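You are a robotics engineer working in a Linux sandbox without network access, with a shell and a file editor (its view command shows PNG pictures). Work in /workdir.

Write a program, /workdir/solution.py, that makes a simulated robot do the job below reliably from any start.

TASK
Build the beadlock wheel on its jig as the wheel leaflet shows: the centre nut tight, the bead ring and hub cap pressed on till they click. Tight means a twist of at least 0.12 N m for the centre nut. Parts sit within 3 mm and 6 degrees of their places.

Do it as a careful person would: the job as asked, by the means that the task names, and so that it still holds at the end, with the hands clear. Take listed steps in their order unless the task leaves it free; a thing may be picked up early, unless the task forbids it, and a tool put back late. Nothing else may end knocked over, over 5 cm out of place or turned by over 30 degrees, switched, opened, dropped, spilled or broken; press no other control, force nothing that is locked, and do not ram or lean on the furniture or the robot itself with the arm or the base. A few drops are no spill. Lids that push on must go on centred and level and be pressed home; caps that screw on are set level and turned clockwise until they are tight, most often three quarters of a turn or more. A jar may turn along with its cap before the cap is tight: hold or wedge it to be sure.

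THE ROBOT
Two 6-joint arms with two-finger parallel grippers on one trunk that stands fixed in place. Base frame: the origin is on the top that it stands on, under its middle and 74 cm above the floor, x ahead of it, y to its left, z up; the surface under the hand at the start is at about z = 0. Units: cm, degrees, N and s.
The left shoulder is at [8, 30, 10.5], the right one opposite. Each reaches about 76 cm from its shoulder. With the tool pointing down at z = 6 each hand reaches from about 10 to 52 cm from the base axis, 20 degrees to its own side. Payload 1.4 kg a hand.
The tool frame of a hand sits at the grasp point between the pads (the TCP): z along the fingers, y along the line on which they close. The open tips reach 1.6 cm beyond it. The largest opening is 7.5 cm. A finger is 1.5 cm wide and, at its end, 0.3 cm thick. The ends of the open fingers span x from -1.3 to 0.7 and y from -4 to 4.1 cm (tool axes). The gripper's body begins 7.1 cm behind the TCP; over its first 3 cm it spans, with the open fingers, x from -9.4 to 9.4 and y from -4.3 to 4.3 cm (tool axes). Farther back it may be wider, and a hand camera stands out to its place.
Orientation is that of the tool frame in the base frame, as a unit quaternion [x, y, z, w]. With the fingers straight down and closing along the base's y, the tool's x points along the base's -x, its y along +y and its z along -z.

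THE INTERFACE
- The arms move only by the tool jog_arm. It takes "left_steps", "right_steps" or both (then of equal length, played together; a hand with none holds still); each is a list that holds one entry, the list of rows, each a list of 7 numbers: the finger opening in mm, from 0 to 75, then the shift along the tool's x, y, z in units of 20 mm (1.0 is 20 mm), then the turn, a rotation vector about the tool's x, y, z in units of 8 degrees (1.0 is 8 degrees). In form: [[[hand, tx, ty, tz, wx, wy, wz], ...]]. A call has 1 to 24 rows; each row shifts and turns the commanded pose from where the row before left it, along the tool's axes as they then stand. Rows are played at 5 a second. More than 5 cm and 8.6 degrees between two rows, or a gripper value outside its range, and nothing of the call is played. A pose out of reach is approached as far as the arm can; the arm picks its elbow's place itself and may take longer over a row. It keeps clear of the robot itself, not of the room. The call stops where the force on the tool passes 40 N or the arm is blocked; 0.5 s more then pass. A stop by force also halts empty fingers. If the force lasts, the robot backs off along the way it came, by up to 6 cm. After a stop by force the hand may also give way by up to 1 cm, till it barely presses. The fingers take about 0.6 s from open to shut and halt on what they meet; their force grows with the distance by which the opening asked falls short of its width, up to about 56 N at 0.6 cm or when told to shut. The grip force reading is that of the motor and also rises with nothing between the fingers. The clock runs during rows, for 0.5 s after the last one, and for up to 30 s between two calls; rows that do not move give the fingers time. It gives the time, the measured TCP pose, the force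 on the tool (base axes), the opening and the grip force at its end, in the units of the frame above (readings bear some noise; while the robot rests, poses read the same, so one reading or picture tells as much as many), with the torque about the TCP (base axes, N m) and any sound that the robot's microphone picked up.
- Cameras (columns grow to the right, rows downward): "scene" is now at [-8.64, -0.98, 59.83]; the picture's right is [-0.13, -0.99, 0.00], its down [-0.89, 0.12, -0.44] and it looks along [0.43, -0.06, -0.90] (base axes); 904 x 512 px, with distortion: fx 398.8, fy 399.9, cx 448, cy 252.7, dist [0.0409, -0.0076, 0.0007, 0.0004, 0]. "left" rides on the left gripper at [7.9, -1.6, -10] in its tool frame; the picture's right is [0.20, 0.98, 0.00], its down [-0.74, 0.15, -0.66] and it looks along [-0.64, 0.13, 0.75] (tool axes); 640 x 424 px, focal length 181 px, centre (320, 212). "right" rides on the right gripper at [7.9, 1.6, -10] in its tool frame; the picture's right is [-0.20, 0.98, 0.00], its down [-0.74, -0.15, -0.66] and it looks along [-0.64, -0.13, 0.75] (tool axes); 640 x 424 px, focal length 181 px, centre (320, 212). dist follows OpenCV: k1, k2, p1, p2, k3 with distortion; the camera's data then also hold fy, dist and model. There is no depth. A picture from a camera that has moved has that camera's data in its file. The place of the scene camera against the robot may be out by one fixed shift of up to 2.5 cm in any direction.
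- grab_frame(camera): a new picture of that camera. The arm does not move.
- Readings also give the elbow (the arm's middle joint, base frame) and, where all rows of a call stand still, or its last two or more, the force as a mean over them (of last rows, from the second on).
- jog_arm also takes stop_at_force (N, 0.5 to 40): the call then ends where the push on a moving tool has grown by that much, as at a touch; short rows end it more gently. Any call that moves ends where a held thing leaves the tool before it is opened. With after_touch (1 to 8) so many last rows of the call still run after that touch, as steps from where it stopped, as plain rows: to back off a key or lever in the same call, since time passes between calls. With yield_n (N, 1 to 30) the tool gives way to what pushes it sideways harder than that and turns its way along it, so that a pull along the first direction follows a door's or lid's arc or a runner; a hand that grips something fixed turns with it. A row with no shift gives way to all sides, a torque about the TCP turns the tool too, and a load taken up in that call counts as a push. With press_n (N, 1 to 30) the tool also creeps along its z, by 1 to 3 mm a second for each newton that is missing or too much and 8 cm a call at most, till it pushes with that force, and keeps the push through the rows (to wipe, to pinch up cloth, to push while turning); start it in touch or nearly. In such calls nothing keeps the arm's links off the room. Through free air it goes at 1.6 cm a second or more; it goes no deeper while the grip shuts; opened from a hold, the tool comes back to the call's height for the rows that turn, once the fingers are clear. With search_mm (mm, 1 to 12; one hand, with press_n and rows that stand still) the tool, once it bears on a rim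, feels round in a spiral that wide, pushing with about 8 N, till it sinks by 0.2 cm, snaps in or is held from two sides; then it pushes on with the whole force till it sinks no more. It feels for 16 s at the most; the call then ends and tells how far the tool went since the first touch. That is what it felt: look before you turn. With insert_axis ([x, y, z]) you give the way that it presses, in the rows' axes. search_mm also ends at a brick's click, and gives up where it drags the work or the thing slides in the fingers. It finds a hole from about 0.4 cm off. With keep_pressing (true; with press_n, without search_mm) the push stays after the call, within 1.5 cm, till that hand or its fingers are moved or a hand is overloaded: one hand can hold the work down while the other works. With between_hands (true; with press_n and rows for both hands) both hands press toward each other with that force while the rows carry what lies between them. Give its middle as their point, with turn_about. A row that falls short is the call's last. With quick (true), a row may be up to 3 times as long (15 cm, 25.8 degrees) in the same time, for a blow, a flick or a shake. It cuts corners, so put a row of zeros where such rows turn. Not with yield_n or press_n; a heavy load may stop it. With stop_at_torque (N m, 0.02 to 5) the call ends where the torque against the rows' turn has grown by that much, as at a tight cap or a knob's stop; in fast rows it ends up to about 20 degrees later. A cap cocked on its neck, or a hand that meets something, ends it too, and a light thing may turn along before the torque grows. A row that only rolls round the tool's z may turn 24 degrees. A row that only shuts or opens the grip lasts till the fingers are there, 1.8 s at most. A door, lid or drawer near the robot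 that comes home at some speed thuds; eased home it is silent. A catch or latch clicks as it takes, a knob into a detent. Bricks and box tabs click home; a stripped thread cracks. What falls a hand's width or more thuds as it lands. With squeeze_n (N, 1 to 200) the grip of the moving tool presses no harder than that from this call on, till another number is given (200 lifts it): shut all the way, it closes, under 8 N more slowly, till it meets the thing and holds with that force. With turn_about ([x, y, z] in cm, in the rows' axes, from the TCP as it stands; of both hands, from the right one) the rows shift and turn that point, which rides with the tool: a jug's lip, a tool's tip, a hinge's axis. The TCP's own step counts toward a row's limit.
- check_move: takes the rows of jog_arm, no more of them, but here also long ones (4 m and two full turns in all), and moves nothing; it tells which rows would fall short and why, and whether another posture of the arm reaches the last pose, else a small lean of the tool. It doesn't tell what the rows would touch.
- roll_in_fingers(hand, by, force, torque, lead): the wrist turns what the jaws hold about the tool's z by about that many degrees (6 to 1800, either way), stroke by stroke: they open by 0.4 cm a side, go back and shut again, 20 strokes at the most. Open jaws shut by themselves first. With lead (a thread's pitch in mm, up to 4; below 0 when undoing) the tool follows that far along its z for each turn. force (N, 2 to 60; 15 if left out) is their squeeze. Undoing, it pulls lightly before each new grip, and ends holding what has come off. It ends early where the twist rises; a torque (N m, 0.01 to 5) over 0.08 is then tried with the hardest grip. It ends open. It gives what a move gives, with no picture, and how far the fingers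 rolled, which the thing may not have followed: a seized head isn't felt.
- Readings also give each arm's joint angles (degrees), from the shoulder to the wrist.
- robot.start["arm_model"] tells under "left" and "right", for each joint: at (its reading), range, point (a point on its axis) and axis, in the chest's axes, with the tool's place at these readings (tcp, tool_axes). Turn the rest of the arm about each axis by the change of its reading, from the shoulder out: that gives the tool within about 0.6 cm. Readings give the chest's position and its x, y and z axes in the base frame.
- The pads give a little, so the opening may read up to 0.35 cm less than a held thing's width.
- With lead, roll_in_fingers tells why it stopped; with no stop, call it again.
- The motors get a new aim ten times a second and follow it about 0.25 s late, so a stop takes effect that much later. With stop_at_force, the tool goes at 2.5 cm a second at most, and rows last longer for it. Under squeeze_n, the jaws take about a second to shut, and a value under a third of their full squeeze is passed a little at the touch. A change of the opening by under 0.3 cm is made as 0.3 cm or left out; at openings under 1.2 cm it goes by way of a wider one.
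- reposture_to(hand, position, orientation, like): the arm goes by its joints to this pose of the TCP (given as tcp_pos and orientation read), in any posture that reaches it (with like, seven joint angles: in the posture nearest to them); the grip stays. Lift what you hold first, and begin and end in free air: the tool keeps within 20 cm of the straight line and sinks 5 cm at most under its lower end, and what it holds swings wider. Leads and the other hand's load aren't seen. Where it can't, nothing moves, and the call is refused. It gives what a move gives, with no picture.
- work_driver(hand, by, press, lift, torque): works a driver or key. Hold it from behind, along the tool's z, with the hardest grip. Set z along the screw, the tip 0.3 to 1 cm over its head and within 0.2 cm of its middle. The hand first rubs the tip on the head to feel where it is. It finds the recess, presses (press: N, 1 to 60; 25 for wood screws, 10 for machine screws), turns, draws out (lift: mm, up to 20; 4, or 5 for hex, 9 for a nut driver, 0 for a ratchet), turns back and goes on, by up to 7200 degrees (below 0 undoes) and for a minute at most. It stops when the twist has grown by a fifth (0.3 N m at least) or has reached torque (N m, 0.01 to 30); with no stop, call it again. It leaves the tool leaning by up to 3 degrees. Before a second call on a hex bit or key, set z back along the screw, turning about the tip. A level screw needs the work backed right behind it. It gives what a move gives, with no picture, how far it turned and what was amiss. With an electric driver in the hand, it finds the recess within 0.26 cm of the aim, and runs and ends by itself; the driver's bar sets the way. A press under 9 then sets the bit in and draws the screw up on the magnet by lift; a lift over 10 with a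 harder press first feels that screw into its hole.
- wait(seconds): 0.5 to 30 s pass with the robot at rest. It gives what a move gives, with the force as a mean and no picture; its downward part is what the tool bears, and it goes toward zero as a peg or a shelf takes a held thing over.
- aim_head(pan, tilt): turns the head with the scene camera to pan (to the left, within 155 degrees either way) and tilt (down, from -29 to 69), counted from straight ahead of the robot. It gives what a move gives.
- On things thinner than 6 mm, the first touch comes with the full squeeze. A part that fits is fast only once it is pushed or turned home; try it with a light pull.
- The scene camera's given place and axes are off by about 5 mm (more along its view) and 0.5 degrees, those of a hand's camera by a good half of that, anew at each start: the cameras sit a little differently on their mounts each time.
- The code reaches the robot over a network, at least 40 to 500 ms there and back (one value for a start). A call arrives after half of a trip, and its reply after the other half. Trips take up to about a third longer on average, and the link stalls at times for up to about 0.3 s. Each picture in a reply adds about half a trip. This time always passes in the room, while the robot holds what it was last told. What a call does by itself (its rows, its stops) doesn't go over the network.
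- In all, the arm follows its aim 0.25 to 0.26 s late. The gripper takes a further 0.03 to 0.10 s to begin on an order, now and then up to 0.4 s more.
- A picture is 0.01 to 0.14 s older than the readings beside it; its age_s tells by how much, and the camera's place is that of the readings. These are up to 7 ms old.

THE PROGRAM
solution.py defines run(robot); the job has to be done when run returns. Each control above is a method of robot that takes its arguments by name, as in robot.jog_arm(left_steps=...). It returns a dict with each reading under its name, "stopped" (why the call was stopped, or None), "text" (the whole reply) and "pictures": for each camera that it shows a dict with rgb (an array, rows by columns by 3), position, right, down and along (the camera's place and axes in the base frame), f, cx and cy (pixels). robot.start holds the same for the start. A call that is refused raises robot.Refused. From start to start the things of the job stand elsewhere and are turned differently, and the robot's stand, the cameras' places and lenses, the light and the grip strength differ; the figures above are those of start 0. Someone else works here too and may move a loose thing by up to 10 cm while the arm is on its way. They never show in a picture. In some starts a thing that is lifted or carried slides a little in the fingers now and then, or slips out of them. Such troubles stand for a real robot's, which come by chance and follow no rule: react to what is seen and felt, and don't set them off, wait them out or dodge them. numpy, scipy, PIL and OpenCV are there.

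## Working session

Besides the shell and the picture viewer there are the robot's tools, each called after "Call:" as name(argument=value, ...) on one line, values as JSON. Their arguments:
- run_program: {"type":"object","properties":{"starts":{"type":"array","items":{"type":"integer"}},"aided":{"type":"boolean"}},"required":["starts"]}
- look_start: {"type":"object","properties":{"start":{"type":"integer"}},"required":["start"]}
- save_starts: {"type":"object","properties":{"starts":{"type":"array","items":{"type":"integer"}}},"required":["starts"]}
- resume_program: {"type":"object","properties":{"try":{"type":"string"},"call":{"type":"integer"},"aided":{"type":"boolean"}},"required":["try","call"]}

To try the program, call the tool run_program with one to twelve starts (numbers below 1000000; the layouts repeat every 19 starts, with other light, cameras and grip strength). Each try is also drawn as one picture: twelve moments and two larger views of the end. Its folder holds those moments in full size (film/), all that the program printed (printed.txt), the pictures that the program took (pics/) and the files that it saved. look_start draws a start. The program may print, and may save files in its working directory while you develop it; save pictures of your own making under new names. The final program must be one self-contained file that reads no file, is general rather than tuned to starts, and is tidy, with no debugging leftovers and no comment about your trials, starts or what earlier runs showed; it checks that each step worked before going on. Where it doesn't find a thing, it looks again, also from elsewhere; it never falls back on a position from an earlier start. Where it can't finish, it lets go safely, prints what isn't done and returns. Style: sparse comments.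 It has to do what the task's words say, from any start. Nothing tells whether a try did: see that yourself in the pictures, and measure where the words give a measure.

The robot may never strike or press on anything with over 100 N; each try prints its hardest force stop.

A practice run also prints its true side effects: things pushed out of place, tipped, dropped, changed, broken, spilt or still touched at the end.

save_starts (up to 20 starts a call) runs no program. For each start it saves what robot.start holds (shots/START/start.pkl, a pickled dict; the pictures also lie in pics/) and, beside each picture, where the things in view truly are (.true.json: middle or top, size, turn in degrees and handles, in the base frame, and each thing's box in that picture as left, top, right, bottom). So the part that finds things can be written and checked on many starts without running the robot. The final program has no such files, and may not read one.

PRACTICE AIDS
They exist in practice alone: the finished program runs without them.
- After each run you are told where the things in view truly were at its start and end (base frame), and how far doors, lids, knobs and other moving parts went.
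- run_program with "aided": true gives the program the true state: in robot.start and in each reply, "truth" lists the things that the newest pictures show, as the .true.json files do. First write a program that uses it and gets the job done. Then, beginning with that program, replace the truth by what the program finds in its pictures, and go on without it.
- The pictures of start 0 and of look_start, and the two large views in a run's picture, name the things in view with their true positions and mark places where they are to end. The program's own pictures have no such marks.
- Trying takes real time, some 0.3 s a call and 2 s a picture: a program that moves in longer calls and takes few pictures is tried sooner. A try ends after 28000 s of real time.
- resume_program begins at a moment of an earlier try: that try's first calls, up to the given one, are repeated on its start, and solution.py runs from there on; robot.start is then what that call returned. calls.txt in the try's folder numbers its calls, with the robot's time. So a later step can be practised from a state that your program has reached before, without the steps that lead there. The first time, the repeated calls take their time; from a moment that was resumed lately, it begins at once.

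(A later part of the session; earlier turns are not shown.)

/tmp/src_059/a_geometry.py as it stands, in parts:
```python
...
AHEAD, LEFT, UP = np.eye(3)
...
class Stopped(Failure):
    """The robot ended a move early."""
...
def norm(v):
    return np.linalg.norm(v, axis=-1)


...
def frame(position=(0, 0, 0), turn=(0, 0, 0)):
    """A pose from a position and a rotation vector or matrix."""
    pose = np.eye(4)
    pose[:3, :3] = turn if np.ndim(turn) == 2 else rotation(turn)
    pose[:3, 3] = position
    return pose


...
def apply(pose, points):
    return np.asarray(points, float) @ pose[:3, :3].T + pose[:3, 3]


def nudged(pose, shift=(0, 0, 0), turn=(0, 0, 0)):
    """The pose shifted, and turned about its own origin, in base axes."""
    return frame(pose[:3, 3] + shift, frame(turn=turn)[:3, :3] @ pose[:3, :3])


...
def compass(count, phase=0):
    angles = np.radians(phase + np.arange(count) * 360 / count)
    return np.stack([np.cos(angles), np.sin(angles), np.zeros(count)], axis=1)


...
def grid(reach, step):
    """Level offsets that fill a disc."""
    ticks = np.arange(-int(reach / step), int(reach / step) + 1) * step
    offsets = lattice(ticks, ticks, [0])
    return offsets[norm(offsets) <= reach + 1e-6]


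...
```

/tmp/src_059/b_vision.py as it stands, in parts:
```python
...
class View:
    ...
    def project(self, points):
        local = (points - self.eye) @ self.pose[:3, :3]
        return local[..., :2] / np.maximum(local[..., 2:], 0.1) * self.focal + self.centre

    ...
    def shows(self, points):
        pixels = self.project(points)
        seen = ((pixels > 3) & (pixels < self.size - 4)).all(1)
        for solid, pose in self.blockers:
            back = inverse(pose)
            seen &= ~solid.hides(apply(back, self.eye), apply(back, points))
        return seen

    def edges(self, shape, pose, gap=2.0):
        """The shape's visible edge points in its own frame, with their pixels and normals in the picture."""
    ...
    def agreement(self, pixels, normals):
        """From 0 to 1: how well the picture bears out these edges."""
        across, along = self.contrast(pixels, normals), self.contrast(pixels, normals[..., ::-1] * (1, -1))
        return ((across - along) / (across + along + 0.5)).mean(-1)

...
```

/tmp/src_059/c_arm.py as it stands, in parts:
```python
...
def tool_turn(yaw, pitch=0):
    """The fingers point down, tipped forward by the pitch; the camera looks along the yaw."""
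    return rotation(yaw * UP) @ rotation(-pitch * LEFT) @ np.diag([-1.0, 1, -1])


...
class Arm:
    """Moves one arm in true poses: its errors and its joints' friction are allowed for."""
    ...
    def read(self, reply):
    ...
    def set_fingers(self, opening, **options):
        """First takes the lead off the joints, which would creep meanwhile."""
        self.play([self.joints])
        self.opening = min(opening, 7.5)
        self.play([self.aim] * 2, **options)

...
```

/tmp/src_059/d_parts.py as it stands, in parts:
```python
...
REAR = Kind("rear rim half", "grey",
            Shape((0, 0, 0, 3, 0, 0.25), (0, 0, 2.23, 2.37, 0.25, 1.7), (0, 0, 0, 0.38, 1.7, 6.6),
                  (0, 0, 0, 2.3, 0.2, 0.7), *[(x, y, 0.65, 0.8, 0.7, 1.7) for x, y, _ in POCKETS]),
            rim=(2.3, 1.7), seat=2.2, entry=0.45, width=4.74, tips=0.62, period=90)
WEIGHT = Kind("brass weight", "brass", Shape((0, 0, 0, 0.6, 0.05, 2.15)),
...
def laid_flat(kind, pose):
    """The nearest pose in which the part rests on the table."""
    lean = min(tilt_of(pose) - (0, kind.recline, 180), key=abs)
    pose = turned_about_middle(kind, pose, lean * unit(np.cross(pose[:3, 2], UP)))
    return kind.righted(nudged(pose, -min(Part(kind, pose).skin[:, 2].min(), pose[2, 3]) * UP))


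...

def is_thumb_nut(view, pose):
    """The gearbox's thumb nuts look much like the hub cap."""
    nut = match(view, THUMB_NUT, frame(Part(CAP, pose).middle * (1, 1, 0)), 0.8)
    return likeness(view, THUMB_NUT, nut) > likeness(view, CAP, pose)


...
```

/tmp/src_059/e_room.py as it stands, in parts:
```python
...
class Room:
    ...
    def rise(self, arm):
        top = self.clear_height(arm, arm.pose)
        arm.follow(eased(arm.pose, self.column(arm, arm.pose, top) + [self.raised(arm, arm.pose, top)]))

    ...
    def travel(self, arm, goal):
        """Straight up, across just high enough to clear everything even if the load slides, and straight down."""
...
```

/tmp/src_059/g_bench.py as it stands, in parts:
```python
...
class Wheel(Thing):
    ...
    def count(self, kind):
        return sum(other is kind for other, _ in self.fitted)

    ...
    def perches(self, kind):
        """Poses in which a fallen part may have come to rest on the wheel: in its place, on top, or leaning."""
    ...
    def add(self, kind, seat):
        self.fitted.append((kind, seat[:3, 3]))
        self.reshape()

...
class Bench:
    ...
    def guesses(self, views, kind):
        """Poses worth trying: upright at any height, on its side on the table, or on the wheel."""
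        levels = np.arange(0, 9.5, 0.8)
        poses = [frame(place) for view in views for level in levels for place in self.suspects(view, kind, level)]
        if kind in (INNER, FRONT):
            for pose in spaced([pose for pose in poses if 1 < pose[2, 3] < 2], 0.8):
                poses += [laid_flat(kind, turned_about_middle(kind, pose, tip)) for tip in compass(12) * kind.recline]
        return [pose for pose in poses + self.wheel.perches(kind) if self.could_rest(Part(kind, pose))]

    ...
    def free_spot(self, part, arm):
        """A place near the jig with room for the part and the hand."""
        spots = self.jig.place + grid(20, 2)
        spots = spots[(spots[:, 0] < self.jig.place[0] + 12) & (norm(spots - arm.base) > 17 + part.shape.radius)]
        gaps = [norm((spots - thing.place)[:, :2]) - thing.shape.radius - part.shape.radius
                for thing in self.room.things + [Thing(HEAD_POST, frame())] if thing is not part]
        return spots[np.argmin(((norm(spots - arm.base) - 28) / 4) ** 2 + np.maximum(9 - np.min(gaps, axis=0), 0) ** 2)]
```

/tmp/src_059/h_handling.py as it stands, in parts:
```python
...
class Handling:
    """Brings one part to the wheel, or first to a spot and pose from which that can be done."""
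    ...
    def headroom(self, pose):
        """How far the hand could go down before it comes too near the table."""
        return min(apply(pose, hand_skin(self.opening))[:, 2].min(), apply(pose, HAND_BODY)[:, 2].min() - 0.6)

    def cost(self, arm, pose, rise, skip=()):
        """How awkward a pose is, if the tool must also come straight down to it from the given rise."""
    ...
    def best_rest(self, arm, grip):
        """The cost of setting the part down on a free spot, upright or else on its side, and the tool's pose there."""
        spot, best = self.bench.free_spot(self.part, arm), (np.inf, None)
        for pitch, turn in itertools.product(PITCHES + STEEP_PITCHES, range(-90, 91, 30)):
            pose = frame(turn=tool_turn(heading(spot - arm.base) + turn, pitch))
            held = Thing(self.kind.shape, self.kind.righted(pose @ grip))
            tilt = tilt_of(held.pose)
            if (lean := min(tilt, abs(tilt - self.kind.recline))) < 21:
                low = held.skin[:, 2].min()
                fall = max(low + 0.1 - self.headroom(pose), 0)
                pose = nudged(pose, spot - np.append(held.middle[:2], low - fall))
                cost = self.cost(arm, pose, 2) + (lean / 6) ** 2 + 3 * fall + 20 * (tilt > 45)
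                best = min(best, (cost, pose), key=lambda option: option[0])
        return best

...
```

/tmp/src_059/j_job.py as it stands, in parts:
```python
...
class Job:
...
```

```bash
cd /workdir && cat src/b_vision.py src/e_room.py
```

```text
# ---------------------------------------------------------------- pictures

class View:
    """A picture, the pose of its camera (right, down, along) and the solids that block its sight."""

    def __init__(self, picture, pose, blockers=()):
        rgb = np.ascontiguousarray(picture["rgb"])
        self.focal = np.array([picture["f"], picture.get("fy", picture["f"])])
        self.centre = np.array([picture["cx"], picture["cy"]]) - 0.5
        if picture.get("dist") is not None:
            lens = np.array([[self.focal[0], 0, self.centre[0]], [0, self.focal[1], self.centre[1]], [0, 0, 1]])
            rgb = cv2.undistort(rgb, lens, np.array(picture["dist"], float))
        self.image = cv2.GaussianBlur(rgb.astype(np.float32), (0, 0), 0.6)
        self.size = np.array(rgb.shape[1::-1])
        self.pose, self.blockers = pose, list(blockers)
        self.colours = self.colour_masks()

    @staticmethod
    def reported_pose(picture):
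        axes = np.array([picture["right"], picture["down"], picture["along"]], float).T
        return frame(picture["position"], Rotation.from_matrix(axes).as_matrix())

    @property
    def eye(self):
        return self.pose[:3, 3]

    def behind(self, things):
        """The same view, with these things blocking its sight as well."""
        view = copy.copy(self)
        view.blockers = self.blockers + [(thing.shape, thing.pose) for thing in things]
        return view

    def discounting(self, parts):
        """The same view, with these parts marked in their colours' masks as telling nothing."""
        view = copy.copy(self)
        view.colours = copy.deepcopy(self.colours)
        for part in parts:
            mask = view.colours[part.kind.colour]
            spots = np.argwhere(mask > 0)
            mask[tuple(spots[part.hides(self.eye, self.on_level(spots[:, ::-1], 0), -0.25)].T)] = -1
        return view

    def colour_masks(self):
        """Masks of the parts' colours, judged against the grey of the table."""
        spots = self.image[::4, ::4].reshape(-1, 3)
        greyish = spots[(spots.min(1) > 0.7 * spots.max(1)) & (spots[:, 1] >= np.median(spots[:, 1]))]
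        balanced = (self.image + 3) / (np.median(greyish, axis=0) if len(greyish) else 150)
        red, green, blue = np.moveaxis(balanced, 2, 0)
        masks = {"red": (green < 0.55 * red) & (blue > 0.6 * green),
                 "brass": (blue < 0.68 * green) & (green < 1.05 * red) & (green > 0.45 * red),
                 "blue": red < 0.72 * blue,
                 "black": (balanced.max(2) < 0.45) & (balanced.min(2) > 0.55 * balanced.max(2)),
                 "grey": (green > 0.3) & (balanced.min(2) > 0.55 * balanced.max(2))}
        return {name: mask.astype(np.float32) for name, mask in masks.items()}

    def project(self, points):
        local = (points - self.eye) @ self.pose[:3, :3]
        return local[..., :2] / np.maximum(local[..., 2:], 0.1) * self.focal + self.centre

    def on_level(self, pixels, z):
        flat = (np.asarray(pixels, float) - self.centre) / self.focal
        rays = np.concatenate([flat, np.ones_like(flat[..., :1])], axis=-1) @ self.pose[:3, :3].T
        return self.eye + rays * (z - self.eye[2]) / np.minimum(rays[..., 2:], -1e-3)

    def pixel_size(self, point):
        return max((point - self.eye) @ self.pose[:3, 2], 2.0) / self.focal[0]

    def sample(self, pixels, image=None):
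        image = self.image if image is None else image
        flat = pixels.reshape(-1, 2).astype(np.float32)
        rows = np.resize(flat, (len(flat) // 512 + 1, 512, 2))
        values = cv2.remap(image, rows, None, cv2.INTER_LINEAR, borderMode=cv2.BORDER_REPLICATE)
        return values.reshape(-1, *image.shape[2:])[:len(flat)].reshape(pixels.shape[:-1] + image.shape[2:])

    def shows(self, points):
        pixels = self.project(points)
        seen = ((pixels > 3) & (pixels < self.size - 4)).all(1)
        for solid, pose in self.blockers:
            back = inverse(pose)
            seen &= ~solid.hides(apply(back, self.eye), apply(back, points))
        return seen

    def edges(self, shape, pose, gap=2.0):
        """The shape's visible edge points in its own frame, with their pixels and normals in the picture."""
        local, tangents = shape.outline(apply(inverse(pose), self.eye), gap * self.pixel_size(pose[:3, 3]))
        seen = self.shows(apply(pose, local))
        local, tangents = local[seen], tangents[seen]
        pixels = self.project(apply(pose, local))
        along = unit(self.project(apply(pose, local + 0.01 * tangents)) - pixels)
        return local, pixels, along[:, ::-1] * (1, -1)

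    def contrast(self, pixels, normals):
        a, b = self.sample(pixels + 0.7 * normals), self.sample(pixels - 0.7 * normals)
        return norm(a - b) / np.sqrt((a + b).mean(-1) + 30)

    def agreement(self, pixels, normals):
        """From 0 to 1: how well the picture bears out these edges."""
        across, along = self.contrast(pixels, normals), self.contrast(pixels, normals[..., ::-1] * (1, -1))
        return ((across - along) / (across + along + 0.5)).mean(-1)

    def support(self, shape, pose):
        _, pixels, normals = self.edges(shape, pose, 1.5)
        return self.agreement(pixels, normals) if len(pixels) >= 8 else 0.0

    def search(self, shape, pose, offsets, toll=0.0):
        """The best of the pose's shifted copies, and its agreement less a toll on the shift."""
        local, _, normals = self.edges(shape, pose)
        if len(local) < 8:
            return pose, 0.0
        skip = len(local) // 130 + 1
        scores = self.agreement(self.project(apply(pose, local[::skip]) + offsets[:, None]), normals[::skip])
        scores = scores - toll * norm(offsets)
        return nudged(pose, offsets[scores.argmax()]), scores.max()

    def nearest_edges(self, pixels, normals, reach):
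        """How far along each normal the picture has an edge, and how sure that edge is."""
        steps = np.arange(-reach, reach + 0.01, 0.25)
        contrast = self.contrast(pixels[:, None] + normals[:, None] * steps[:, None], normals[:, None])
        contrast = cv2.GaussianBlur(contrast, (7, 1), 1.5, borderType=cv2.BORDER_REPLICATE)
        peaks = (contrast[:, 1:-1] >= contrast[:, :-2]) & (contrast[:, 1:-1] > contrast[:, 2:])
        best = (contrast[:, 1:-1] * peaks * np.exp(-1.5 * (steps[1:-1] / reach) ** 2)).argmax(1)
        rows = np.arange(len(pixels))
        before, peak, after = (contrast[rows, best + k] for k in range(3))
        fraction = np.clip((before - after) / np.minimum(before - 2 * peak + after, -1e-6) / 2, -1, 1)
        return steps[best + 1] + 0.25 * fraction, peaks[rows, best] * peak ** 2 / (peak ** 2 + 1)

    def misfit(self, shape, pose, reach):
        """The normal equations of the shift and turn that bring the shape's edges onto the picture's."""
        local, pixels, normals = self.edges(shape, pose, 1.5)
        if len(local) < 8:
            return np.zeros((6, 6)), np.zeros(6)
        misses, weights = self.nearest_edges(pixels, normals, reach)
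        weights = weights / (1 + (misses / (0.4 * reach)) ** 2) / 0.6 ** 2
        moved = [self.project(apply(nudged(pose, step[:3], step[3:]), local)) for step in np.eye(6) * 0.01]
        slopes = ((np.array(moved) - pixels) * normals).sum(-1) / 0.01
        return slopes * weights @ slopes.T, slopes @ (weights * misses)


def fit(views, shape, pose, spread, prior=None, widest=2.5):
    """The pose fitted to the edges, and its support. The spread's columns are the likely shifts and turns."""
    prior = pose if prior is None else prior
    spread = np.diag(spread) if np.ndim(spread) == 1 else spread
    amounts = np.linalg.lstsq(spread, np.concatenate(difference(pose, prior)), rcond=1e-6)[0]
    for reach in (reach for reach in (12, 9, 7, 5, 3.5, 2.5, 2.0, 1.5, 1.5, 1.25, 1.25) if reach <= widest):
        stiffness, pull = map(sum, zip(*(view.misfit(shape, pose, reach) for view in views)))
        amounts += np.linalg.solve(spread.T @ stiffness @ spread + np.eye(len(amounts)), spread.T @ pull - amounts)
        pose = nudged(prior, *(spread @ amounts).reshape(2, 3))
    return pose, np.mean([view.support(shape, pose) for view in views])


# ---------------------------------------------------------------- moving about

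HEAD_POST = Shape((0, 0, 0, 5, 0, 4.8), (0, 0, 0, 4.2, 0, 9), (-1, 0, 0, 3.5, 0, 60))
SHOULDER = Shape((0, 0, 0, 5.5, 0, 14))
CLUTTER = 8.0   # how high things may stand where nobody has looked
FLANK = 44.0    # how far beside the jig a hand may go to look; a wall may stand beyond
LEAN = -20.0    # the shoulder's angle beyond which the elbow may meet such a wall
BERTH = 5.5     # a hand that comes closer to the robot itself may be held back


class Room:
    """Knows what stands where, and takes the arms round it. One arm works while the other rests."""

    def __init__(self, arms):
        self.arms, self.things, self.surveyed = arms, [], None
        trunk = np.vstack([HEAD_POST.tubes] + [SHOULDER.shifted(arm.base).tubes for arm in arms])
        self.body = {arm: Shape(*trunk, *self.limbs(other, other.solve(self.rest(other)), 4.5).tubes)
                     for arm, other in zip(arms, arms[::-1])}

    @property
    def clicks(self):
        """How many parts have been heard to snap home, and not to pop off again."""
        return max(sum(arm.sounds.count("snap") - arm.sounds.count("pop") for arm in self.arms), 0)

    def ground(self, points):
        """How high unknown things may stand. Beyond the far end of the surveyed patch leans the leaflet."""
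        if self.surveyed is None:
            return np.full(len(points), CLUTTER)
        low, high = self.surveyed
        aside = np.maximum(low[1] - points[:, 1], points[:, 1] - high[1])
        return np.maximum(np.clip(2 * aside, 0, CLUTTER), 1.4 * (points[:, 0] - high[0]))

    @staticmethod
    def rest(arm):
        return frame(arm.base + (18, 0, 20), tool_turn(0, 15))

    @staticmethod
    def limbs(arm, joints, radius):
        """The room that the arm takes up."""
        tool, points, _ = arm.kinematics.chain(joints)
        spine = [*points[1:4], *apply(tool, [(-4.4, 0, -12), (5, 0, -10), (0, 0, -4)])]
        beads = np.vstack([np.linspace(a, b, 5) for a, b in zip(spine, spine[1:])])
        return Shape(*[(x, y, 0, radius, z - radius, z + radius) for x, y, z in beads])

    @staticmethod
    def skin(arm):
        """Points all over the hand and its load, in the tool's frame."""
        points = hand_skin(round(max(arm.gap, arm.opening), 1))
        return points if arm.load is None else np.vstack([points, apply(arm.grip, arm.load.shape.skin)])

    def elbow_room(self, points, skip):
        """How far the points keep from the things on the table."""
        ground = self.ground(points)
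        gaps = [np.where(ground > 0, points[:, 2] - ground, np.inf).min()]
        for thing in self.things:
            if thing not in skip and norm(points - thing.place).min() < thing.shape.radius + thing.shape.height + 8:
                gaps.append(thing.distance(points))
        return min(gaps)

    def clearance(self, arm, pose):
        """How far the hand and its load would keep from the table and the things on it."""
        points = apply(pose, self.skin(arm))
        return min(points[:, 2].min(), self.elbow_room(points, [arm.load]))

    def leeway(self, arm, pose):
        """How far the hand, its load and the forearm would keep from the rest of the robot."""
        forearm = np.linspace(arm.base + 25 * UP, apply(pose, (-4.4, 0, -20)), 16)
        return min(self.body[arm].distance(apply(pose, self.skin(arm))), HEAD_POST.distance(forearm) - 4)

    def sidestep(self, arm, pose):
        """The pose moved out to give the rest of the robot a wide berth."""
        for _ in range(3):
            if (lack := BERTH - self.leeway(arm, pose)) < 0.2:
                break
            pose = max((nudged(pose, lack * way) for way in compass(16)),
                       key=lambda moved: self.leeway(arm, moved) - max(3 - arm.margin(moved), 0))
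        return pose

    def allows(self, arm, pose):
        if (aside := self.sidestep(arm, pose)) is pose:
            return True
        self.make_way(arm)
        return arm.may_go(aside, nudged(pose, 0.3 * unit(difference(pose, aside)[0])))

    @staticmethod
    def raised(arm, pose, z):
        """The pose at another height, tipped outward as far as the arm needs, with its load over the same spot."""
        across = unit(np.cross(pose[:3, 3] - arm.base, UP))
        needed = np.clip(arm.margin(pose) - 0.01, 1.2, 2.5)
        lever = pose[:3, :3] @ (FINGERTIP * UP if arm.load is None else arm.grip[:3, 3])
        for pitch in range(0, 70, 2):
            swing = (rotation(pitch * across) @ lever - lever) * (1, 1, 0)
            tipped = nudged(pose, (z - pose[2, 3]) * UP - swing, pitch * across)
            if arm.margin(tipped) > needed:
                return tipped
        raise Failure(f"the {arm.side} arm has no way there")

    def clear_height(self, arm, pose, margin=1.5):
        z = pose[2, 3]
        while (lack := margin - self.clearance(arm, self.raised(arm, pose, z))) > 0:
            z += max(lack, 0.4)
            if z > 45:
                raise Failure(f"the {arm.side} arm's way is blocked")
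        return z

    def column(self, arm, pose, top):
        """Poses straight above the given one, from the bottom up."""
        heights = [z for z in pose[2, 3] + np.cumsum(np.minimum(0.5 + 0.3 * np.arange(40), 2)) if z < top - 0.2]
        return [self.raised(arm, pose, z) for z in heights]

    def rise(self, arm):
        top = self.clear_height(arm, arm.pose)
        arm.follow(eased(arm.pose, self.column(arm, arm.pose, top) + [self.raised(arm, arm.pose, top)]))

    def slide(self, arm, goal):
        """Straight down to a pose under the tool."""
        arm.follow(eased(arm.pose, self.column(arm, goal, arm.pose[2, 3])[::-1] + [goal]))

    def travel(self, arm, goal):
        """Straight up, across just high enough to clear everything even if the load slides, and straight down."""
        def sweep(a, b):
            ends = arm.solve(a), arm.solve(b)
            count = np.ceil(max(norm(difference(b, a)[0]) / 2, np.abs(ends[1] - ends[0]).max() / 6))
            return [arm.pose_at(joints) for joints in np.linspace(*ends, int(count) + 1)[1:]]

        start = arm.pose
        out, back = self.sidestep(arm, start), self.sidestep(arm, goal)
        across = [self.sidestep(arm, pose) for pose in sweep(out, back)]
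        poses = [start, *sweep(start, out), *across, *sweep(back, goal)]
        droop = 0 if arm.load is None else 0.4 * arm.load.shape.radius
        heights = [self.clear_height(arm, pose, 1.5 + droop) for pose in poses]
        heights = bridged([max(heights[max(k - 1, 0):k + 2]) for k in range(len(poses))])
        way = self.column(arm, start, heights[0]) + [self.raised(arm, pose, z) for pose, z in zip(poses, heights)]
        arm.follow(eased(start, eased(start, way) + self.column(arm, goal, heights[-1])[::-1] + [goal]))

    def parked(self, arm):
        return norm(difference(arm.pose, self.rest(arm))[0]) < 4

    def park(self, arm):
        if not self.parked(arm):
            self.travel(arm, self.rest(arm))

    def make_way(self, arm):
        for other in self.arms:
            if other is not arm:
                self.park(other)
```

```bash
cd /workdir && sed -n 1,207p src/a_geometry.py
```

```text
"""Builds the beadlock wheel on its jig. Lengths are in cm, angles in degrees, in the base frame."""
import collections
import copy
import functools
import itertools
import re
from dataclasses import dataclass, replace

import cv2
import numpy as np
from scipy.spatial import ConvexHull
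from scipy.spatial.transform import Rotation

AHEAD, LEFT, UP = np.eye(3)


class Failure(Exception):
    """A step did not work."""


class Missing(Failure):
    """A part is nowhere to be seen."""


class Stopped(Failure):
    """The robot ended a move early."""


# ---------------------------------------------------------------- geometry

def norm(v):
    return np.linalg.norm(v, axis=-1)


def unit(v):
    v = np.asarray(v, float)
    return v / np.maximum(norm(v), 1e-9)[..., None]


def wrap(angle, period=360):
    return (angle + period / 2) % period - period / 2


def heading(v):
    return np.degrees(np.arctan2(v[1], v[0]))


def turn_between(a, b, axis):
    a, b = a - axis * (a @ axis), b - axis * (b @ axis)
    return np.degrees(np.arctan2(np.linalg.det([a, b, axis]), a @ b))


def rotation(turn):
    return cv2.Rodrigues(np.radians(np.asarray(turn, float)))[0]


def frame(position=(0, 0, 0), turn=(0, 0, 0)):
    """A pose from a position and a rotation vector or matrix."""
    pose = np.eye(4)
    pose[:3, :3] = turn if np.ndim(turn) == 2 else rotation(turn)
    pose[:3, 3] = position
    return pose


def inverse(pose):
    return frame(-pose[:3, :3].T @ pose[:3, 3], pose[:3, :3].T)


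def apply(pose, points):
    return np.asarray(points, float) @ pose[:3, :3].T + pose[:3, 3]


def nudged(pose, shift=(0, 0, 0), turn=(0, 0, 0)):
    """The pose shifted, and turned about its own origin, in base axes."""
    return frame(pose[:3, 3] + shift, frame(turn=turn)[:3, :3] @ pose[:3, :3])


def difference(pose, reference):
    """The shift and turn that nudge the reference into the pose."""
    turn = Rotation.from_matrix(pose[:3, :3] @ reference[:3, :3].T).as_rotvec(degrees=True)
    return pose[:3, 3] - reference[:3, 3], turn


def line(start, end, stride):
    """Poses from the start (left out) to the end, a stride apart."""
    shift, turn = difference(end, start)
    count = int(max(norm(shift) / stride, norm(turn) / 7)) + 1
    return [nudged(start, shift * k / count, turn * k / count) for k in range(1, count + 1)]


def eased(start, poses):
    """The same way, with its last stride slowed down."""
    shift, turn = difference(([start] + poses)[-2], poses[-1])
    return poses[:-1] + [nudged(poses[-1], shift * left, turn * left) for left in (0.45, 0.15, 0)]


def bridged(values):
    """The values with their dips filled in."""
    return np.minimum(np.maximum.accumulate(values), np.maximum.accumulate(values[::-1])[::-1])


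def tilt_of(pose):
    return np.degrees(np.arccos(np.clip(pose[2, 2], -1, 1)))


def compass(count, phase=0):
    angles = np.radians(phase + np.arange(count) * 360 / count)
    return np.stack([np.cos(angles), np.sin(angles), np.zeros(count)], axis=1)


def lattice(*ticks):
    return np.array(list(itertools.product(*ticks)), float)


def grid(reach, step):
    """Level offsets that fill a disc."""
    ticks = np.arange(-int(reach / step), int(reach / step) + 1) * step
    offsets = lattice(ticks, ticks, [0])
    return offsets[norm(offsets) <= reach + 1e-6]


class Shape:
    """A solid made of upright tubes, each (x, y, bore radius, outer radius, bottom, top)."""

    def __init__(self, *tubes):
        self.tubes = np.array(tubes, float)
        self.radius = (norm(self.tubes[:, :2]) + self.tubes[:, 3]).max()
        self.height = self.tubes[:, 5].max()
        self.skin = np.vstack([compass(int(8 + 8 * radius)) * radius + (x, y, z)
                               for x, y, bore, outer, *ends in self.tubes
                               for z in ends for radius in np.arange(outer, bore, -0.9)])

    def shifted(self, shift):
        x, y, z = shift
        return Shape(*self.tubes + (x, y, 0, 0, z, z))

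    def distance(self, points):
        x, y, bore, outer, bottom, top = self.tubes.T
        radius = np.hypot(points[:, :1] - x, points[:, 1:2] - y)
        beside = np.maximum(radius - outer, np.where(bore > 0, bore - radius, -np.inf))
        above = np.maximum(points[:, 2:] - top, bottom - points[:, 2:])
        return np.where((beside > 0) & (above > 0), np.hypot(beside, above), np.maximum(beside, above)).min()

    def hides(self, eye, points, shrink=0.02):
        hidden = np.zeros(len(points), bool)
        rays = points - eye
        rise = np.where(np.abs(rays[:, 2]) < 1e-9, 1e-9, rays[:, 2])
        for x, y, bore, outer, bottom, top in self.tubes:
            ends = (np.array([[bottom + shrink], [top - shrink]]) - eye[2]) / rise
            first, last = np.clip(ends.min(0), 0, 1), np.clip(ends.max(0), 0, 1)
            start, flat = eye[:2] - (x, y), rays[:, :2]
            closest = np.clip(-(flat @ start) / np.maximum((flat ** 2).sum(1), 1e-9), first, last)
            near, enter, leave = (norm(start + flat * t[:, None]) for t in (closest, first, last))
            hidden |= (last > first) & (near < outer - shrink) & (np.maximum(enter, leave) > bore + shrink)
        return hidden

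    def outline(self, eye, spacing):
        """Points and tangents of the edges that can be seen from the eye."""
        points, tangents = [], []
        for x, y, bore, outer, bottom, top in self.tubes:
            for radius, z in itertools.product((outer, bore) if bore else (outer,), (bottom, top)):
                spokes = compass(max(12, int(6.3 * radius / spacing)))
                points.append(spokes * radius + (x, y, z))
                tangents.append(np.cross(UP, spokes))
            toward = eye[:2] - (x, y)
            if norm(toward) > 1.5 * outer:
                heights = np.arange(bottom + spacing, top - spacing / 2, 1.5 * spacing)
                for side in (-1, 1):
                    spoke = compass(1, heading(toward) + side * np.degrees(np.arccos(outer / norm(toward))))
                    points.append(spoke * outer + (x, y, 0) + heights[:, None] * UP)
                    tangents.append(np.tile(UP, (len(heights), 1)))
        points, tangents = np.vstack(points), np.vstack(tangents)
        seen = ~self.hides(eye, points)
        return points[seen], tangents[seen]


class Hulls:
    """A solid made of convex pieces, each given by its corners."""

    def __init__(self, *pieces):
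        self.pieces = [ConvexHull(corners) for corners in pieces]

    def hides(self, eye, points, grow=0.08):
        hidden = np.zeros(len(points), bool)
        for piece in self.pieces:
            height = piece.equations @ np.append(eye, 1) - grow
            slope = (points - eye) @ piece.equations[:, :3].T
            crossing = -height / np.where(slope == 0, 1e-9, slope)
            first = np.where(slope < 0, crossing, 0).max(1)
            hidden |= first < np.minimum(np.where(slope >= 0, crossing, 1).min(1), 1)
        return hidden

    def outline(self, eye, spacing):
        """Points and tangents of the silhouette."""
        points, tangents = [], []
        for piece in self.pieces:
            facing = piece.equations @ np.append(eye, 1) > 0
            for face, corner in np.argwhere(facing[:, None] & ~facing[piece.neighbors]):
                a, b = piece.points[np.delete(piece.simplices[face], corner)]
                count = int(norm(b - a) / spacing) + 1
                edge = a + (b - a) * (np.arange(count)[:, None] + 0.5) / count
                beside = 0.02 * unit(np.cross(b - a, a - eye))
                beyond = [self.hides(eye, eye + 3 * (edge + side * beside - eye), 0) for side in (-1, 1)]
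                points.append(edge[beyond[0] != beyond[1]])
                tangents.append(np.tile(unit(b - a), (len(points[-1]), 1)))
        return np.vstack(points), np.vstack(tangents)
```

```bash
cd /workdir && cat dev/ed.py && cat dev/ident.py && python3 - <<'P'
import re
def sub(f,a,b):
    s=open(f).read(); assert s.count(a)==1,(f,a,s.count(a)); open(f,'w').write(s.replace(a,b))
sub('src/b_vision.py','''    def search(self, shape, pose, offsets, toll=0.0):
        """The best of the pose's shifted copies, and its agreement less a toll on the shift."""
        local, _, normals = self.edges(shape, pose)
        if len(local) < 8:
            return pose, 0.0
        skip = len(local) // 130 + 1
        scores = self.agreement(self.project(apply(pose, local[::skip]) + offsets[:, None]), normals[::skip])
        scores = scores - toll * norm(offsets)
''','''    def scan(self, shape, pose, offsets):
        """The agreement of each of the pose's shifted copies."""
        local, _, normals = self.edges(shape, pose)
        if len(local) < 8:
            return np.zeros(len(offsets))
        skip = len(local) // 130 + 1
        return self.agreement(self.project(apply(pose, local[::skip]) + offsets[:, None]), normals[::skip])

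    def search(self, shape, pose, offsets, toll=0.0):
        """The best of the pose's shifted copies, and its agreement less a toll on the shift."""
        if not (scores := self.scan(shape, pose, offsets)).any():
            return pose, 0.0
        scores = scores - toll * norm(offsets)
''')
sub('src/b_vision.py','''    def colour_masks(self):''','''    def coarse(self, factor):
        """The same view with larger pixels, for a rough search of edges."""
        view = copy.copy(self)
        view.image = cv2.resize(self.image, None, fx=1 / factor, fy=1 / factor, interpolation=cv2.INTER_AREA)
        view.focal, view.centre, view.size = self.focal / factor, (self.centre + 0.5) / factor - 0.5, self.size / factor
        return view

    def colour_masks(self):''')
sub('src/d_parts.py','tips=0.62, period=90)','tips=0.62, period=90, recline=112)')
sub('src/d_parts.py','''def is_thumb_nut(view, pose):''','''def lying_poses(views, kind, spots):
    """The poses on its side, near these spots, in which the part's outline fits the pictures best."""
    views, offsets, found = [view.coarse(2) for view in views], grid(2.2, 0.3), []
    for tip in compass(24) * kind.recline:
        lying = laid_flat(kind, frame(turn=tip))
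        for spot in spots:
            scores = sum(view.scan(kind.shape, nudged(lying, spot), offsets) for view in views)
            found.append((nudged(lying, spot + offsets[scores.argmax()]), scores.max()))
    return [pose for pose, _ in sorted(found, key=lambda entry: -entry[1])[:30]]


def is_thumb_nut(view, pose):''')
sub('src/g_bench.py','''        return [pose for pose in poses + self.wheel.perches(kind)''','''        if kind is REAR:
            spots = self.jig.place * (1, 1, 0) + grid(36, 3)
            seen = sum(view.shows(spots + 3 * UP) & (norm(spots - view.eye) < 34) for view in views)
            poses = lying_poses(views, kind, spots[seen > 2]) + poses
        return [pose for pose in poses + self.wheel.perches(kind)''')
sub('src/h_handling.py','''        spot, best = self.bench.free_spot(self.part, arm), (np.inf, None)
''','''        spot, best = self.bench.free_spot(self.part, arm), (np.inf, None)
        rocks_back = max(self.kind.recline - 90, 0)
''')
sub('src/h_handling.py','(lean := min(tilt, abs(','(lean := min(max(tilt - rocks_back, 0), abs(')
P
cat > exp/rear.py <<'P'

_play=Arm.play; DROPPED=set(); RNG=[]
def _rng(robot):
    if not RNG: RNG.append(np.random.default_rng(int(abs(sum(robot.start['left_tcp_pos']))*100)))
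    return RNG[0]
_seat=Handling.seat
def _topple(self, arm):
    if self.kind is not REAR or DROPPED or 'RESUME' in globals(): return _seat(self, arm)
    DROPPED.add(1); rng=_rng(self.bench.robot); spot=self.part.place*(1,1,0)
    for n in range(4000):
        at=spot+(self.wheel.place-spot)*rng.uniform(0,.3)
        pose=frame(at+10*UP, tool_turn(rng.uniform(0,360), rng.choice([-1,1])*rng.uniform(78,88)))
        pose=nudged(pose,(1-self.headroom(pose))*UP)
        if self.cost(arm,pose,3)<3+n/300: break
    self.room.travel(arm,pose); arm.set_fingers(arm.gap+1.8); self.room.rise(arm); arm.set_fingers(0)
    raise Stopped(f'TESTDROP {pose[:3,3]}')
Handling.seat=_topple
_left=Job.steps_left
Job.steps_left=lambda s:[x for x in _left(s) if 'jig' in x[0] or 'rear' in x[0]]
Job.TRIES=5
P
./build.sh dev exp/rear.py
```

```text
def sub(f,a,b,n=1):
    f='/workdir/'+f; s=open(f).read(); assert a in s,(f,a); assert n!=1 or s.count(a)==1,('many',f,a); open(f,'w').write(s.replace(a,b))
"re-run identify offline: ident.py PATTERN [kind] [max sets]"
from lib import *
NM={'tyre':'crawler tyre'}; ims=[]
for r in sorted(glob.glob(f'/workdir/runs/{sys.argv[1]}/dbg.pkl')):
    r=r.split('/')[-2]; d=load(r); n=0
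    calls=sorted({int(l[1:l.index(']')]) for l in d['notes'] if ' located ' in l or ' looked ' in l})
    for c in calls:
        b=job_at(d,c-1).bench; part=next((t for t in b.room.things if getattr(t,'lost',0)),None)
        if part is None or (len(sys.argv)>2 and not re.search(sys.argv[2],part.kind.name)): continue
        if len(sys.argv)>3 and (n:=n+1)>int(sys.argv[3]): break
        b.room.things.remove(part); E=[e for e in d['views'] if e['call']<=c][-4:]; V=[view_of(e) for e in E]; k=part.kind
        ts=[t for e in E for t in things(e) if t['name']==NM.get(k.name,k.name)]; off=offset(d)
        ts=[t for t in ts if all(norm(t['centre']+off-p.middle)>1 for p in b.loose+b.wheel.on_top if p.kind is k)]
        t0=time.time(); DBG.update(notes=[],perched=0,all='-a' in sys.argv); p=b.identify(V,part)
        print(r[-7:],c,'truth',*([(np.array(ts[-1]['centre'])+off).round(1),ts[-1]['tilt']] if ts else ['?']),'OK ' if p is not None else 'no ',[n for n in DBG['notes'] if 'located' in n][0][14:],'perched',round(DBG['perched'],2),round(time.time()-t0))
        if p is not None: ims+=[label(overlay(v,[(k.shape,p)],250),f'{r} {c}') for v in V]
if ims: sheet(ims[:32],8,'/workdir/v/a.png')
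2206 solution.py
```

Call:
run_program(starts=[82,83,84,92], aided=true)

```text
start 82: the program ran to its end; ended at 259 s after 100 calls; force stops 0; side effects: none; picture: runs/062_start82/film.png
truly, at the start (base frame, cm): rear rim half middle [18.5, 16.5, 3.3], turned 40.0 degrees; brass weight middle [31.4, -1.3, 1.1], turned -33.0 degrees; brass weight middle [19.6, -8.9, 1.1], turned 163.0 degrees; brass weight middle [13.5, -13.0, 1.1], turned -103.0 degrees; brass weight middle [6.1, -15.3, 1.1], turned -5.0 degrees; inner ring middle [37.9, 24.4, 1.3], turned -14.0 degrees; crawler tyre middle [35.9, 12.6, 2.0], turned 91.0 degrees; front rim half middle [41.4, -1.5, 1.0], turned 3.0 degrees; bead ring middle [33.9, -16.1, 0.5], turned -107.0 degrees; centre nut middle [19.5, 8.7, 0.5], turned 55.0 degrees; hub cap middle [14.3, -1.0, 0.6], turned -112.0 degrees; thumb nut middle [37.2, 31.9, 0.6], turned -90.0 degrees; thumb nut middle [37.2, 36.9, 0.6], turned -90.0 degrees; scrap tray middle [25.2, 32.9, 1.1], turned -90.0 degrees; gearbox cover middle [36.7, 47.4, 1.7], turned -90.0 degrees; gearbox leaflet middle [58.1, 48.4, 13.3], turned -90.0 degrees
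truly, at the end (base frame, cm): rear rim half middle [24.2, -1.1, 5.5], turned 91.0 degrees; brass weight middle [31.4, -1.3, 1.1], turned -33.0 degrees; brass weight middle [19.6, -8.9, 1.1], turned 163.0 degrees; brass weight middle [13.5, -13.0, 1.1], turned -103.0 degrees; brass weight middle [6.1, -15.3, 1.1], turned -5.0 degrees; inner ring middle [37.9, 24.4, 1.3], turned -14.0 degrees; crawler tyre middle [35.9, 12.6, 2.0], turned 91.0 degrees; front rim half middle [41.4, -1.5, 1.0], turned 3.0 degrees; bead ring middle [33.9, -16.1, 0.5], turned -107.0 degrees; centre nut middle [19.5, 8.7, 0.5], turned 55.0 degrees; hub cap middle [14.3, -1.0, 0.6], turned -112.0 degrees; scrap tray middle [25.2, 32.9, 1.1], turned -90.0 degrees; thumb nut middle [37.2, 31.9, 0.6], turned -90.0 degrees; thumb nut middle [37.2, 36.9, 0.6], turned -90.0 degrees; gearbox cover middle [36.7, 47.4, 1.7], turned -90.0 degrees; gearbox leaflet middle [58.1, 48.4, 13.3], turned -90.0 degrees
Trouble: the left arm has no way there.
Trouble: stopped in row 7 (left hand): the held thing left the tool; the commanded pose is now the measured one.
The wheel is built.
calls 100 pics 32 cpu 130

start 83: the program ran to its end; ended at 336 s after 122 calls; force stops 0; side effects: none; picture: runs/062_start83/film.png
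truly, at the start (base frame, cm): rear rim half middle [15.0, 2.8, 3.3], turned 175.0 degrees; brass weight middle [14.9, 13.7, 1.1], turned 70.0 degrees; brass weight middle [31.9, -14.2, 1.1], turned 148.0 degrees; brass weight middle [41.2, -23.2, 1.1], turned 163.0 degrees; brass weight middle [29.9, -7.2, 1.1], turned -114.0 degrees; inner ring middle [37.8, 8.5, 1.3], turned -155.0 degrees; crawler tyre middle [40.0, 21.3, 2.0], turned 10.0 degrees; front rim half middle [48.1, 6.2, 1.0], turned -150.0 degrees; bead ring middle [44.9, -7.5, 0.5], turned 125.0 degrees; centre nut middle [19.2, -12.3, 0.5], turned 93.0 degrees; hub cap middle [25.8, -22.3, 0.6], turned 49.0 degrees; thumb nut middle [42.2, 36.9, 0.6], turned -90.0 degrees; thumb nut middle [42.2, 41.9, 0.6], turned -90.0 degrees; scrap tray middle [30.2, 37.9, 1.1], turned -90.0 degrees; gearbox cover middle [41.7, 52.4, 1.7], turned -90.0 degrees; gearbox leaflet middle [63.1, 53.4, 13.3], turned -90.0 degrees
truly, at the end (base frame, cm): rear rim half middle [29.2, 3.9, 5.5], turned -180.0 degrees; brass weight middle [14.9, 13.7, 1.1], turned 70.0 degrees; brass weight middle [31.9, -14.2, 1.1], turned 148.0 degrees; brass weight middle [41.2, -23.2, 1.1], turned 163.0 degrees; brass weight middle [29.9, -7.2, 1.1], turned -114.0 degrees; inner ring middle [37.8, 8.5, 1.3], turned -155.0 degrees; crawler tyre middle [40.0, 21.3, 2.0], turned 10.0 degrees; front rim half middle [48.1, 6.2, 1.0], turned -150.0 degrees; bead ring middle [44.9, -7.5, 0.5], turned 125.0 degrees; centre nut middle [19.2, -12.3, 0.5], turned 93.0 degrees; hub cap middle [25.8, -22.3, 0.6], turned 49.0 degrees; scrap tray middle [30.2, 37.9, 1.1], turned -90.0 degrees; thumb nut middle [42.2, 36.9, 0.6], turned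 -90.0 degrees; gearbox cover middle [41.7, 52.4, 1.7], turned -90.0 degrees
Trouble: TESTDROP [20.08  2.97 10.35].
The wheel is built.
calls 122 pics 34 cpu 100

start 84: the program ran to its end; ended at 239 s after 92 calls; force stops 0; side effects: none; picture: runs/062_start84/film.png
truly, at the start (base frame, cm): rear rim half middle [25.9, 24.2, 3.3], turned -49.0 degrees; brass weight middle [50.3, 2.9, 1.1], turned 28.0 degrees; brass weight middle [12.2, -0.4, 1.1], turned 123.0 degrees; brass weight middle [33.8, -5.5, 1.1], turned 169.0 degrees; brass weight middle [48.6, -17.3, 1.1], turned -1.0 degrees; inner ring middle [15.4, 9.5, 1.3], turned 115.0 degrees; crawler tyre middle [38.4, 23.8, 2.0], turned 180.0 degrees; front rim half middle [30.2, 12.1, 1.0], turned 12.0 degrees; bead ring middle [32.4, -24.0, 0.5], turned 144.0 degrees; centre nut middle [19.4, -3.3, 0.5], turned -57.0 degrees; hub cap middle [18.5, 0.7, 0.6], turned 24.0 degrees; thumb nut middle [42.2, 36.9, 0.6], turned -90.0 degrees; scrap tray middle [30.2, 37.9, 1.1], turned -90.0 degrees; thumb nut middle [42.2, 41.9, 0.6], turned -90.0 degrees; gearbox cover middle [41.7, 52.4, 1.7], turned -90.0 degrees; gearbox leaflet middle [63.1, 53.4, 13.3], turned -90.0 degrees
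truly, at the end (base frame, cm): rear rim half middle [29.2, 3.9, 5.5], turned -90.0 degrees; brass weight middle [50.3, 2.9, 1.1], turned 28.0 degrees; brass weight middle [12.2, -0.4, 1.1], turned 123.0 degrees; brass weight middle [33.8, -5.5, 1.1], turned 169.0 degrees; brass weight middle [48.6, -17.3, 1.1], turned -1.0 degrees; inner ring middle [14.7, 9.4, 1.3], turned 113.0 degrees; crawler tyre middle [38.4, 23.8, 2.0], turned 180.0 degrees; front rim half middle [30.2, 12.1, 1.0], turned 12.0 degrees; bead ring middle [32.4, -24.0, 0.5], turned 144.0 degrees; centre nut middle [19.4, -3.3, 0.5], turned -57.0 degrees; hub cap middle [18.5, 0.7, 0.6], turned 24.0 degrees; scrap tray middle [30.2, 37.9, 1.1], turned -90.0 degrees; thumb nut middle [42.2, 36.9, 0.6], turned -90.0 degrees; thumb nut middle [42.2, 41.9, 0.6], turned -90.0 degrees; gearbox cover middle [41.7, 52.4, 1.7], turned -90.0 degrees
Trouble: stopped in row 11 (left hand): the arm was blocked (forearm on something outside); the commanded pose is now the measured one.
The wheel is built.
calls 92 pics 28 cpu 36

start 92: the program ran to its end; ended at 308 s after 129 calls; force stops 0; side effects: none; picture: runs/062_start92/film.png
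truly, at the start (base frame, cm): rear rim half middle [27.4, 16.2, 3.3], turned -40.0 degrees; brass weight middle [35.4, -4.1, 1.1], turned -40.0 degrees; brass weight middle [30.9, -3.2, 1.1], turned 119.0 degrees; brass weight middle [44.8, -5.2, 1.1], turned -3.0 degrees; brass weight middle [16.3, 7.9, 1.1], turned -1.0 degrees; inner ring middle [14.5, 22.8, 1.3], turned -150.0 degrees; crawler tyre middle [40.4, 17.6, 2.0], turned -179.0 degrees; front rim half middle [10.1, 1.4, 1.0], turned -138.0 degrees; bead ring middle [24.0, -7.6, 0.5], turned 69.0 degrees; centre nut middle [28.5, -14.5, 0.5], turned -74.0 degrees; hub cap middle [11.1, 14.8, 0.6], turned 89.0 degrees; thumb nut middle [37.2, 36.9, 0.6], turned -90.0 degrees; thumb nut middle [37.2, 41.9, 0.6], turned -90.0 degrees; scrap tray middle [25.2, 37.9, 1.1], turned -90.0 degrees; gearbox cover middle [36.7, 52.4, 1.7], turned -90.0 degrees; gearbox leaflet middle [58.1, 53.4, 13.3], turned -90.0 degrees
truly, at the end (base frame, cm): rear rim half middle [24.2, 3.9, 5.5], turned 90.0 degrees; brass weight middle [35.4, -4.1, 1.1], turned -40.0 degrees; brass weight middle [30.9, -3.2, 1.1], turned 119.0 degrees; brass weight middle [44.8, -5.2, 1.1], turned -3.0 degrees; brass weight middle [16.3, 7.9, 1.1], turned -1.0 degrees; inner ring middle [14.5, 22.8, 1.3], turned -150.0 degrees; crawler tyre middle [40.4, 17.6, 2.0], turned -179.0 degrees; front rim half middle [10.1, 1.4, 1.0], turned -138.0 degrees; bead ring middle [24.0, -7.6, 0.5], turned 69.0 degrees; centre nut middle [28.5, -14.5, 0.5], turned -74.0 degrees; hub cap middle [11.1, 14.8, 0.6], turned 89.0 degrees; scrap tray middle [25.2, 37.9, 1.1], turned -90.0 degrees; thumb nut middle [37.2, 36.9, 0.6], turned -90.0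 degrees; thumb nut middle [37.2, 41.9, 0.6], turned -90.0 degrees; gearbox cover middle [36.7, 52.4, 1.7], turned -90.0 degrees; gearbox leaflet middle [58.1, 53.4, 13.3], turned -90.0 degrees
Trouble: TESTDROP [26.98 12.59 11.42].
The wheel is built.
calls 129 pics 35 cpu 106
```

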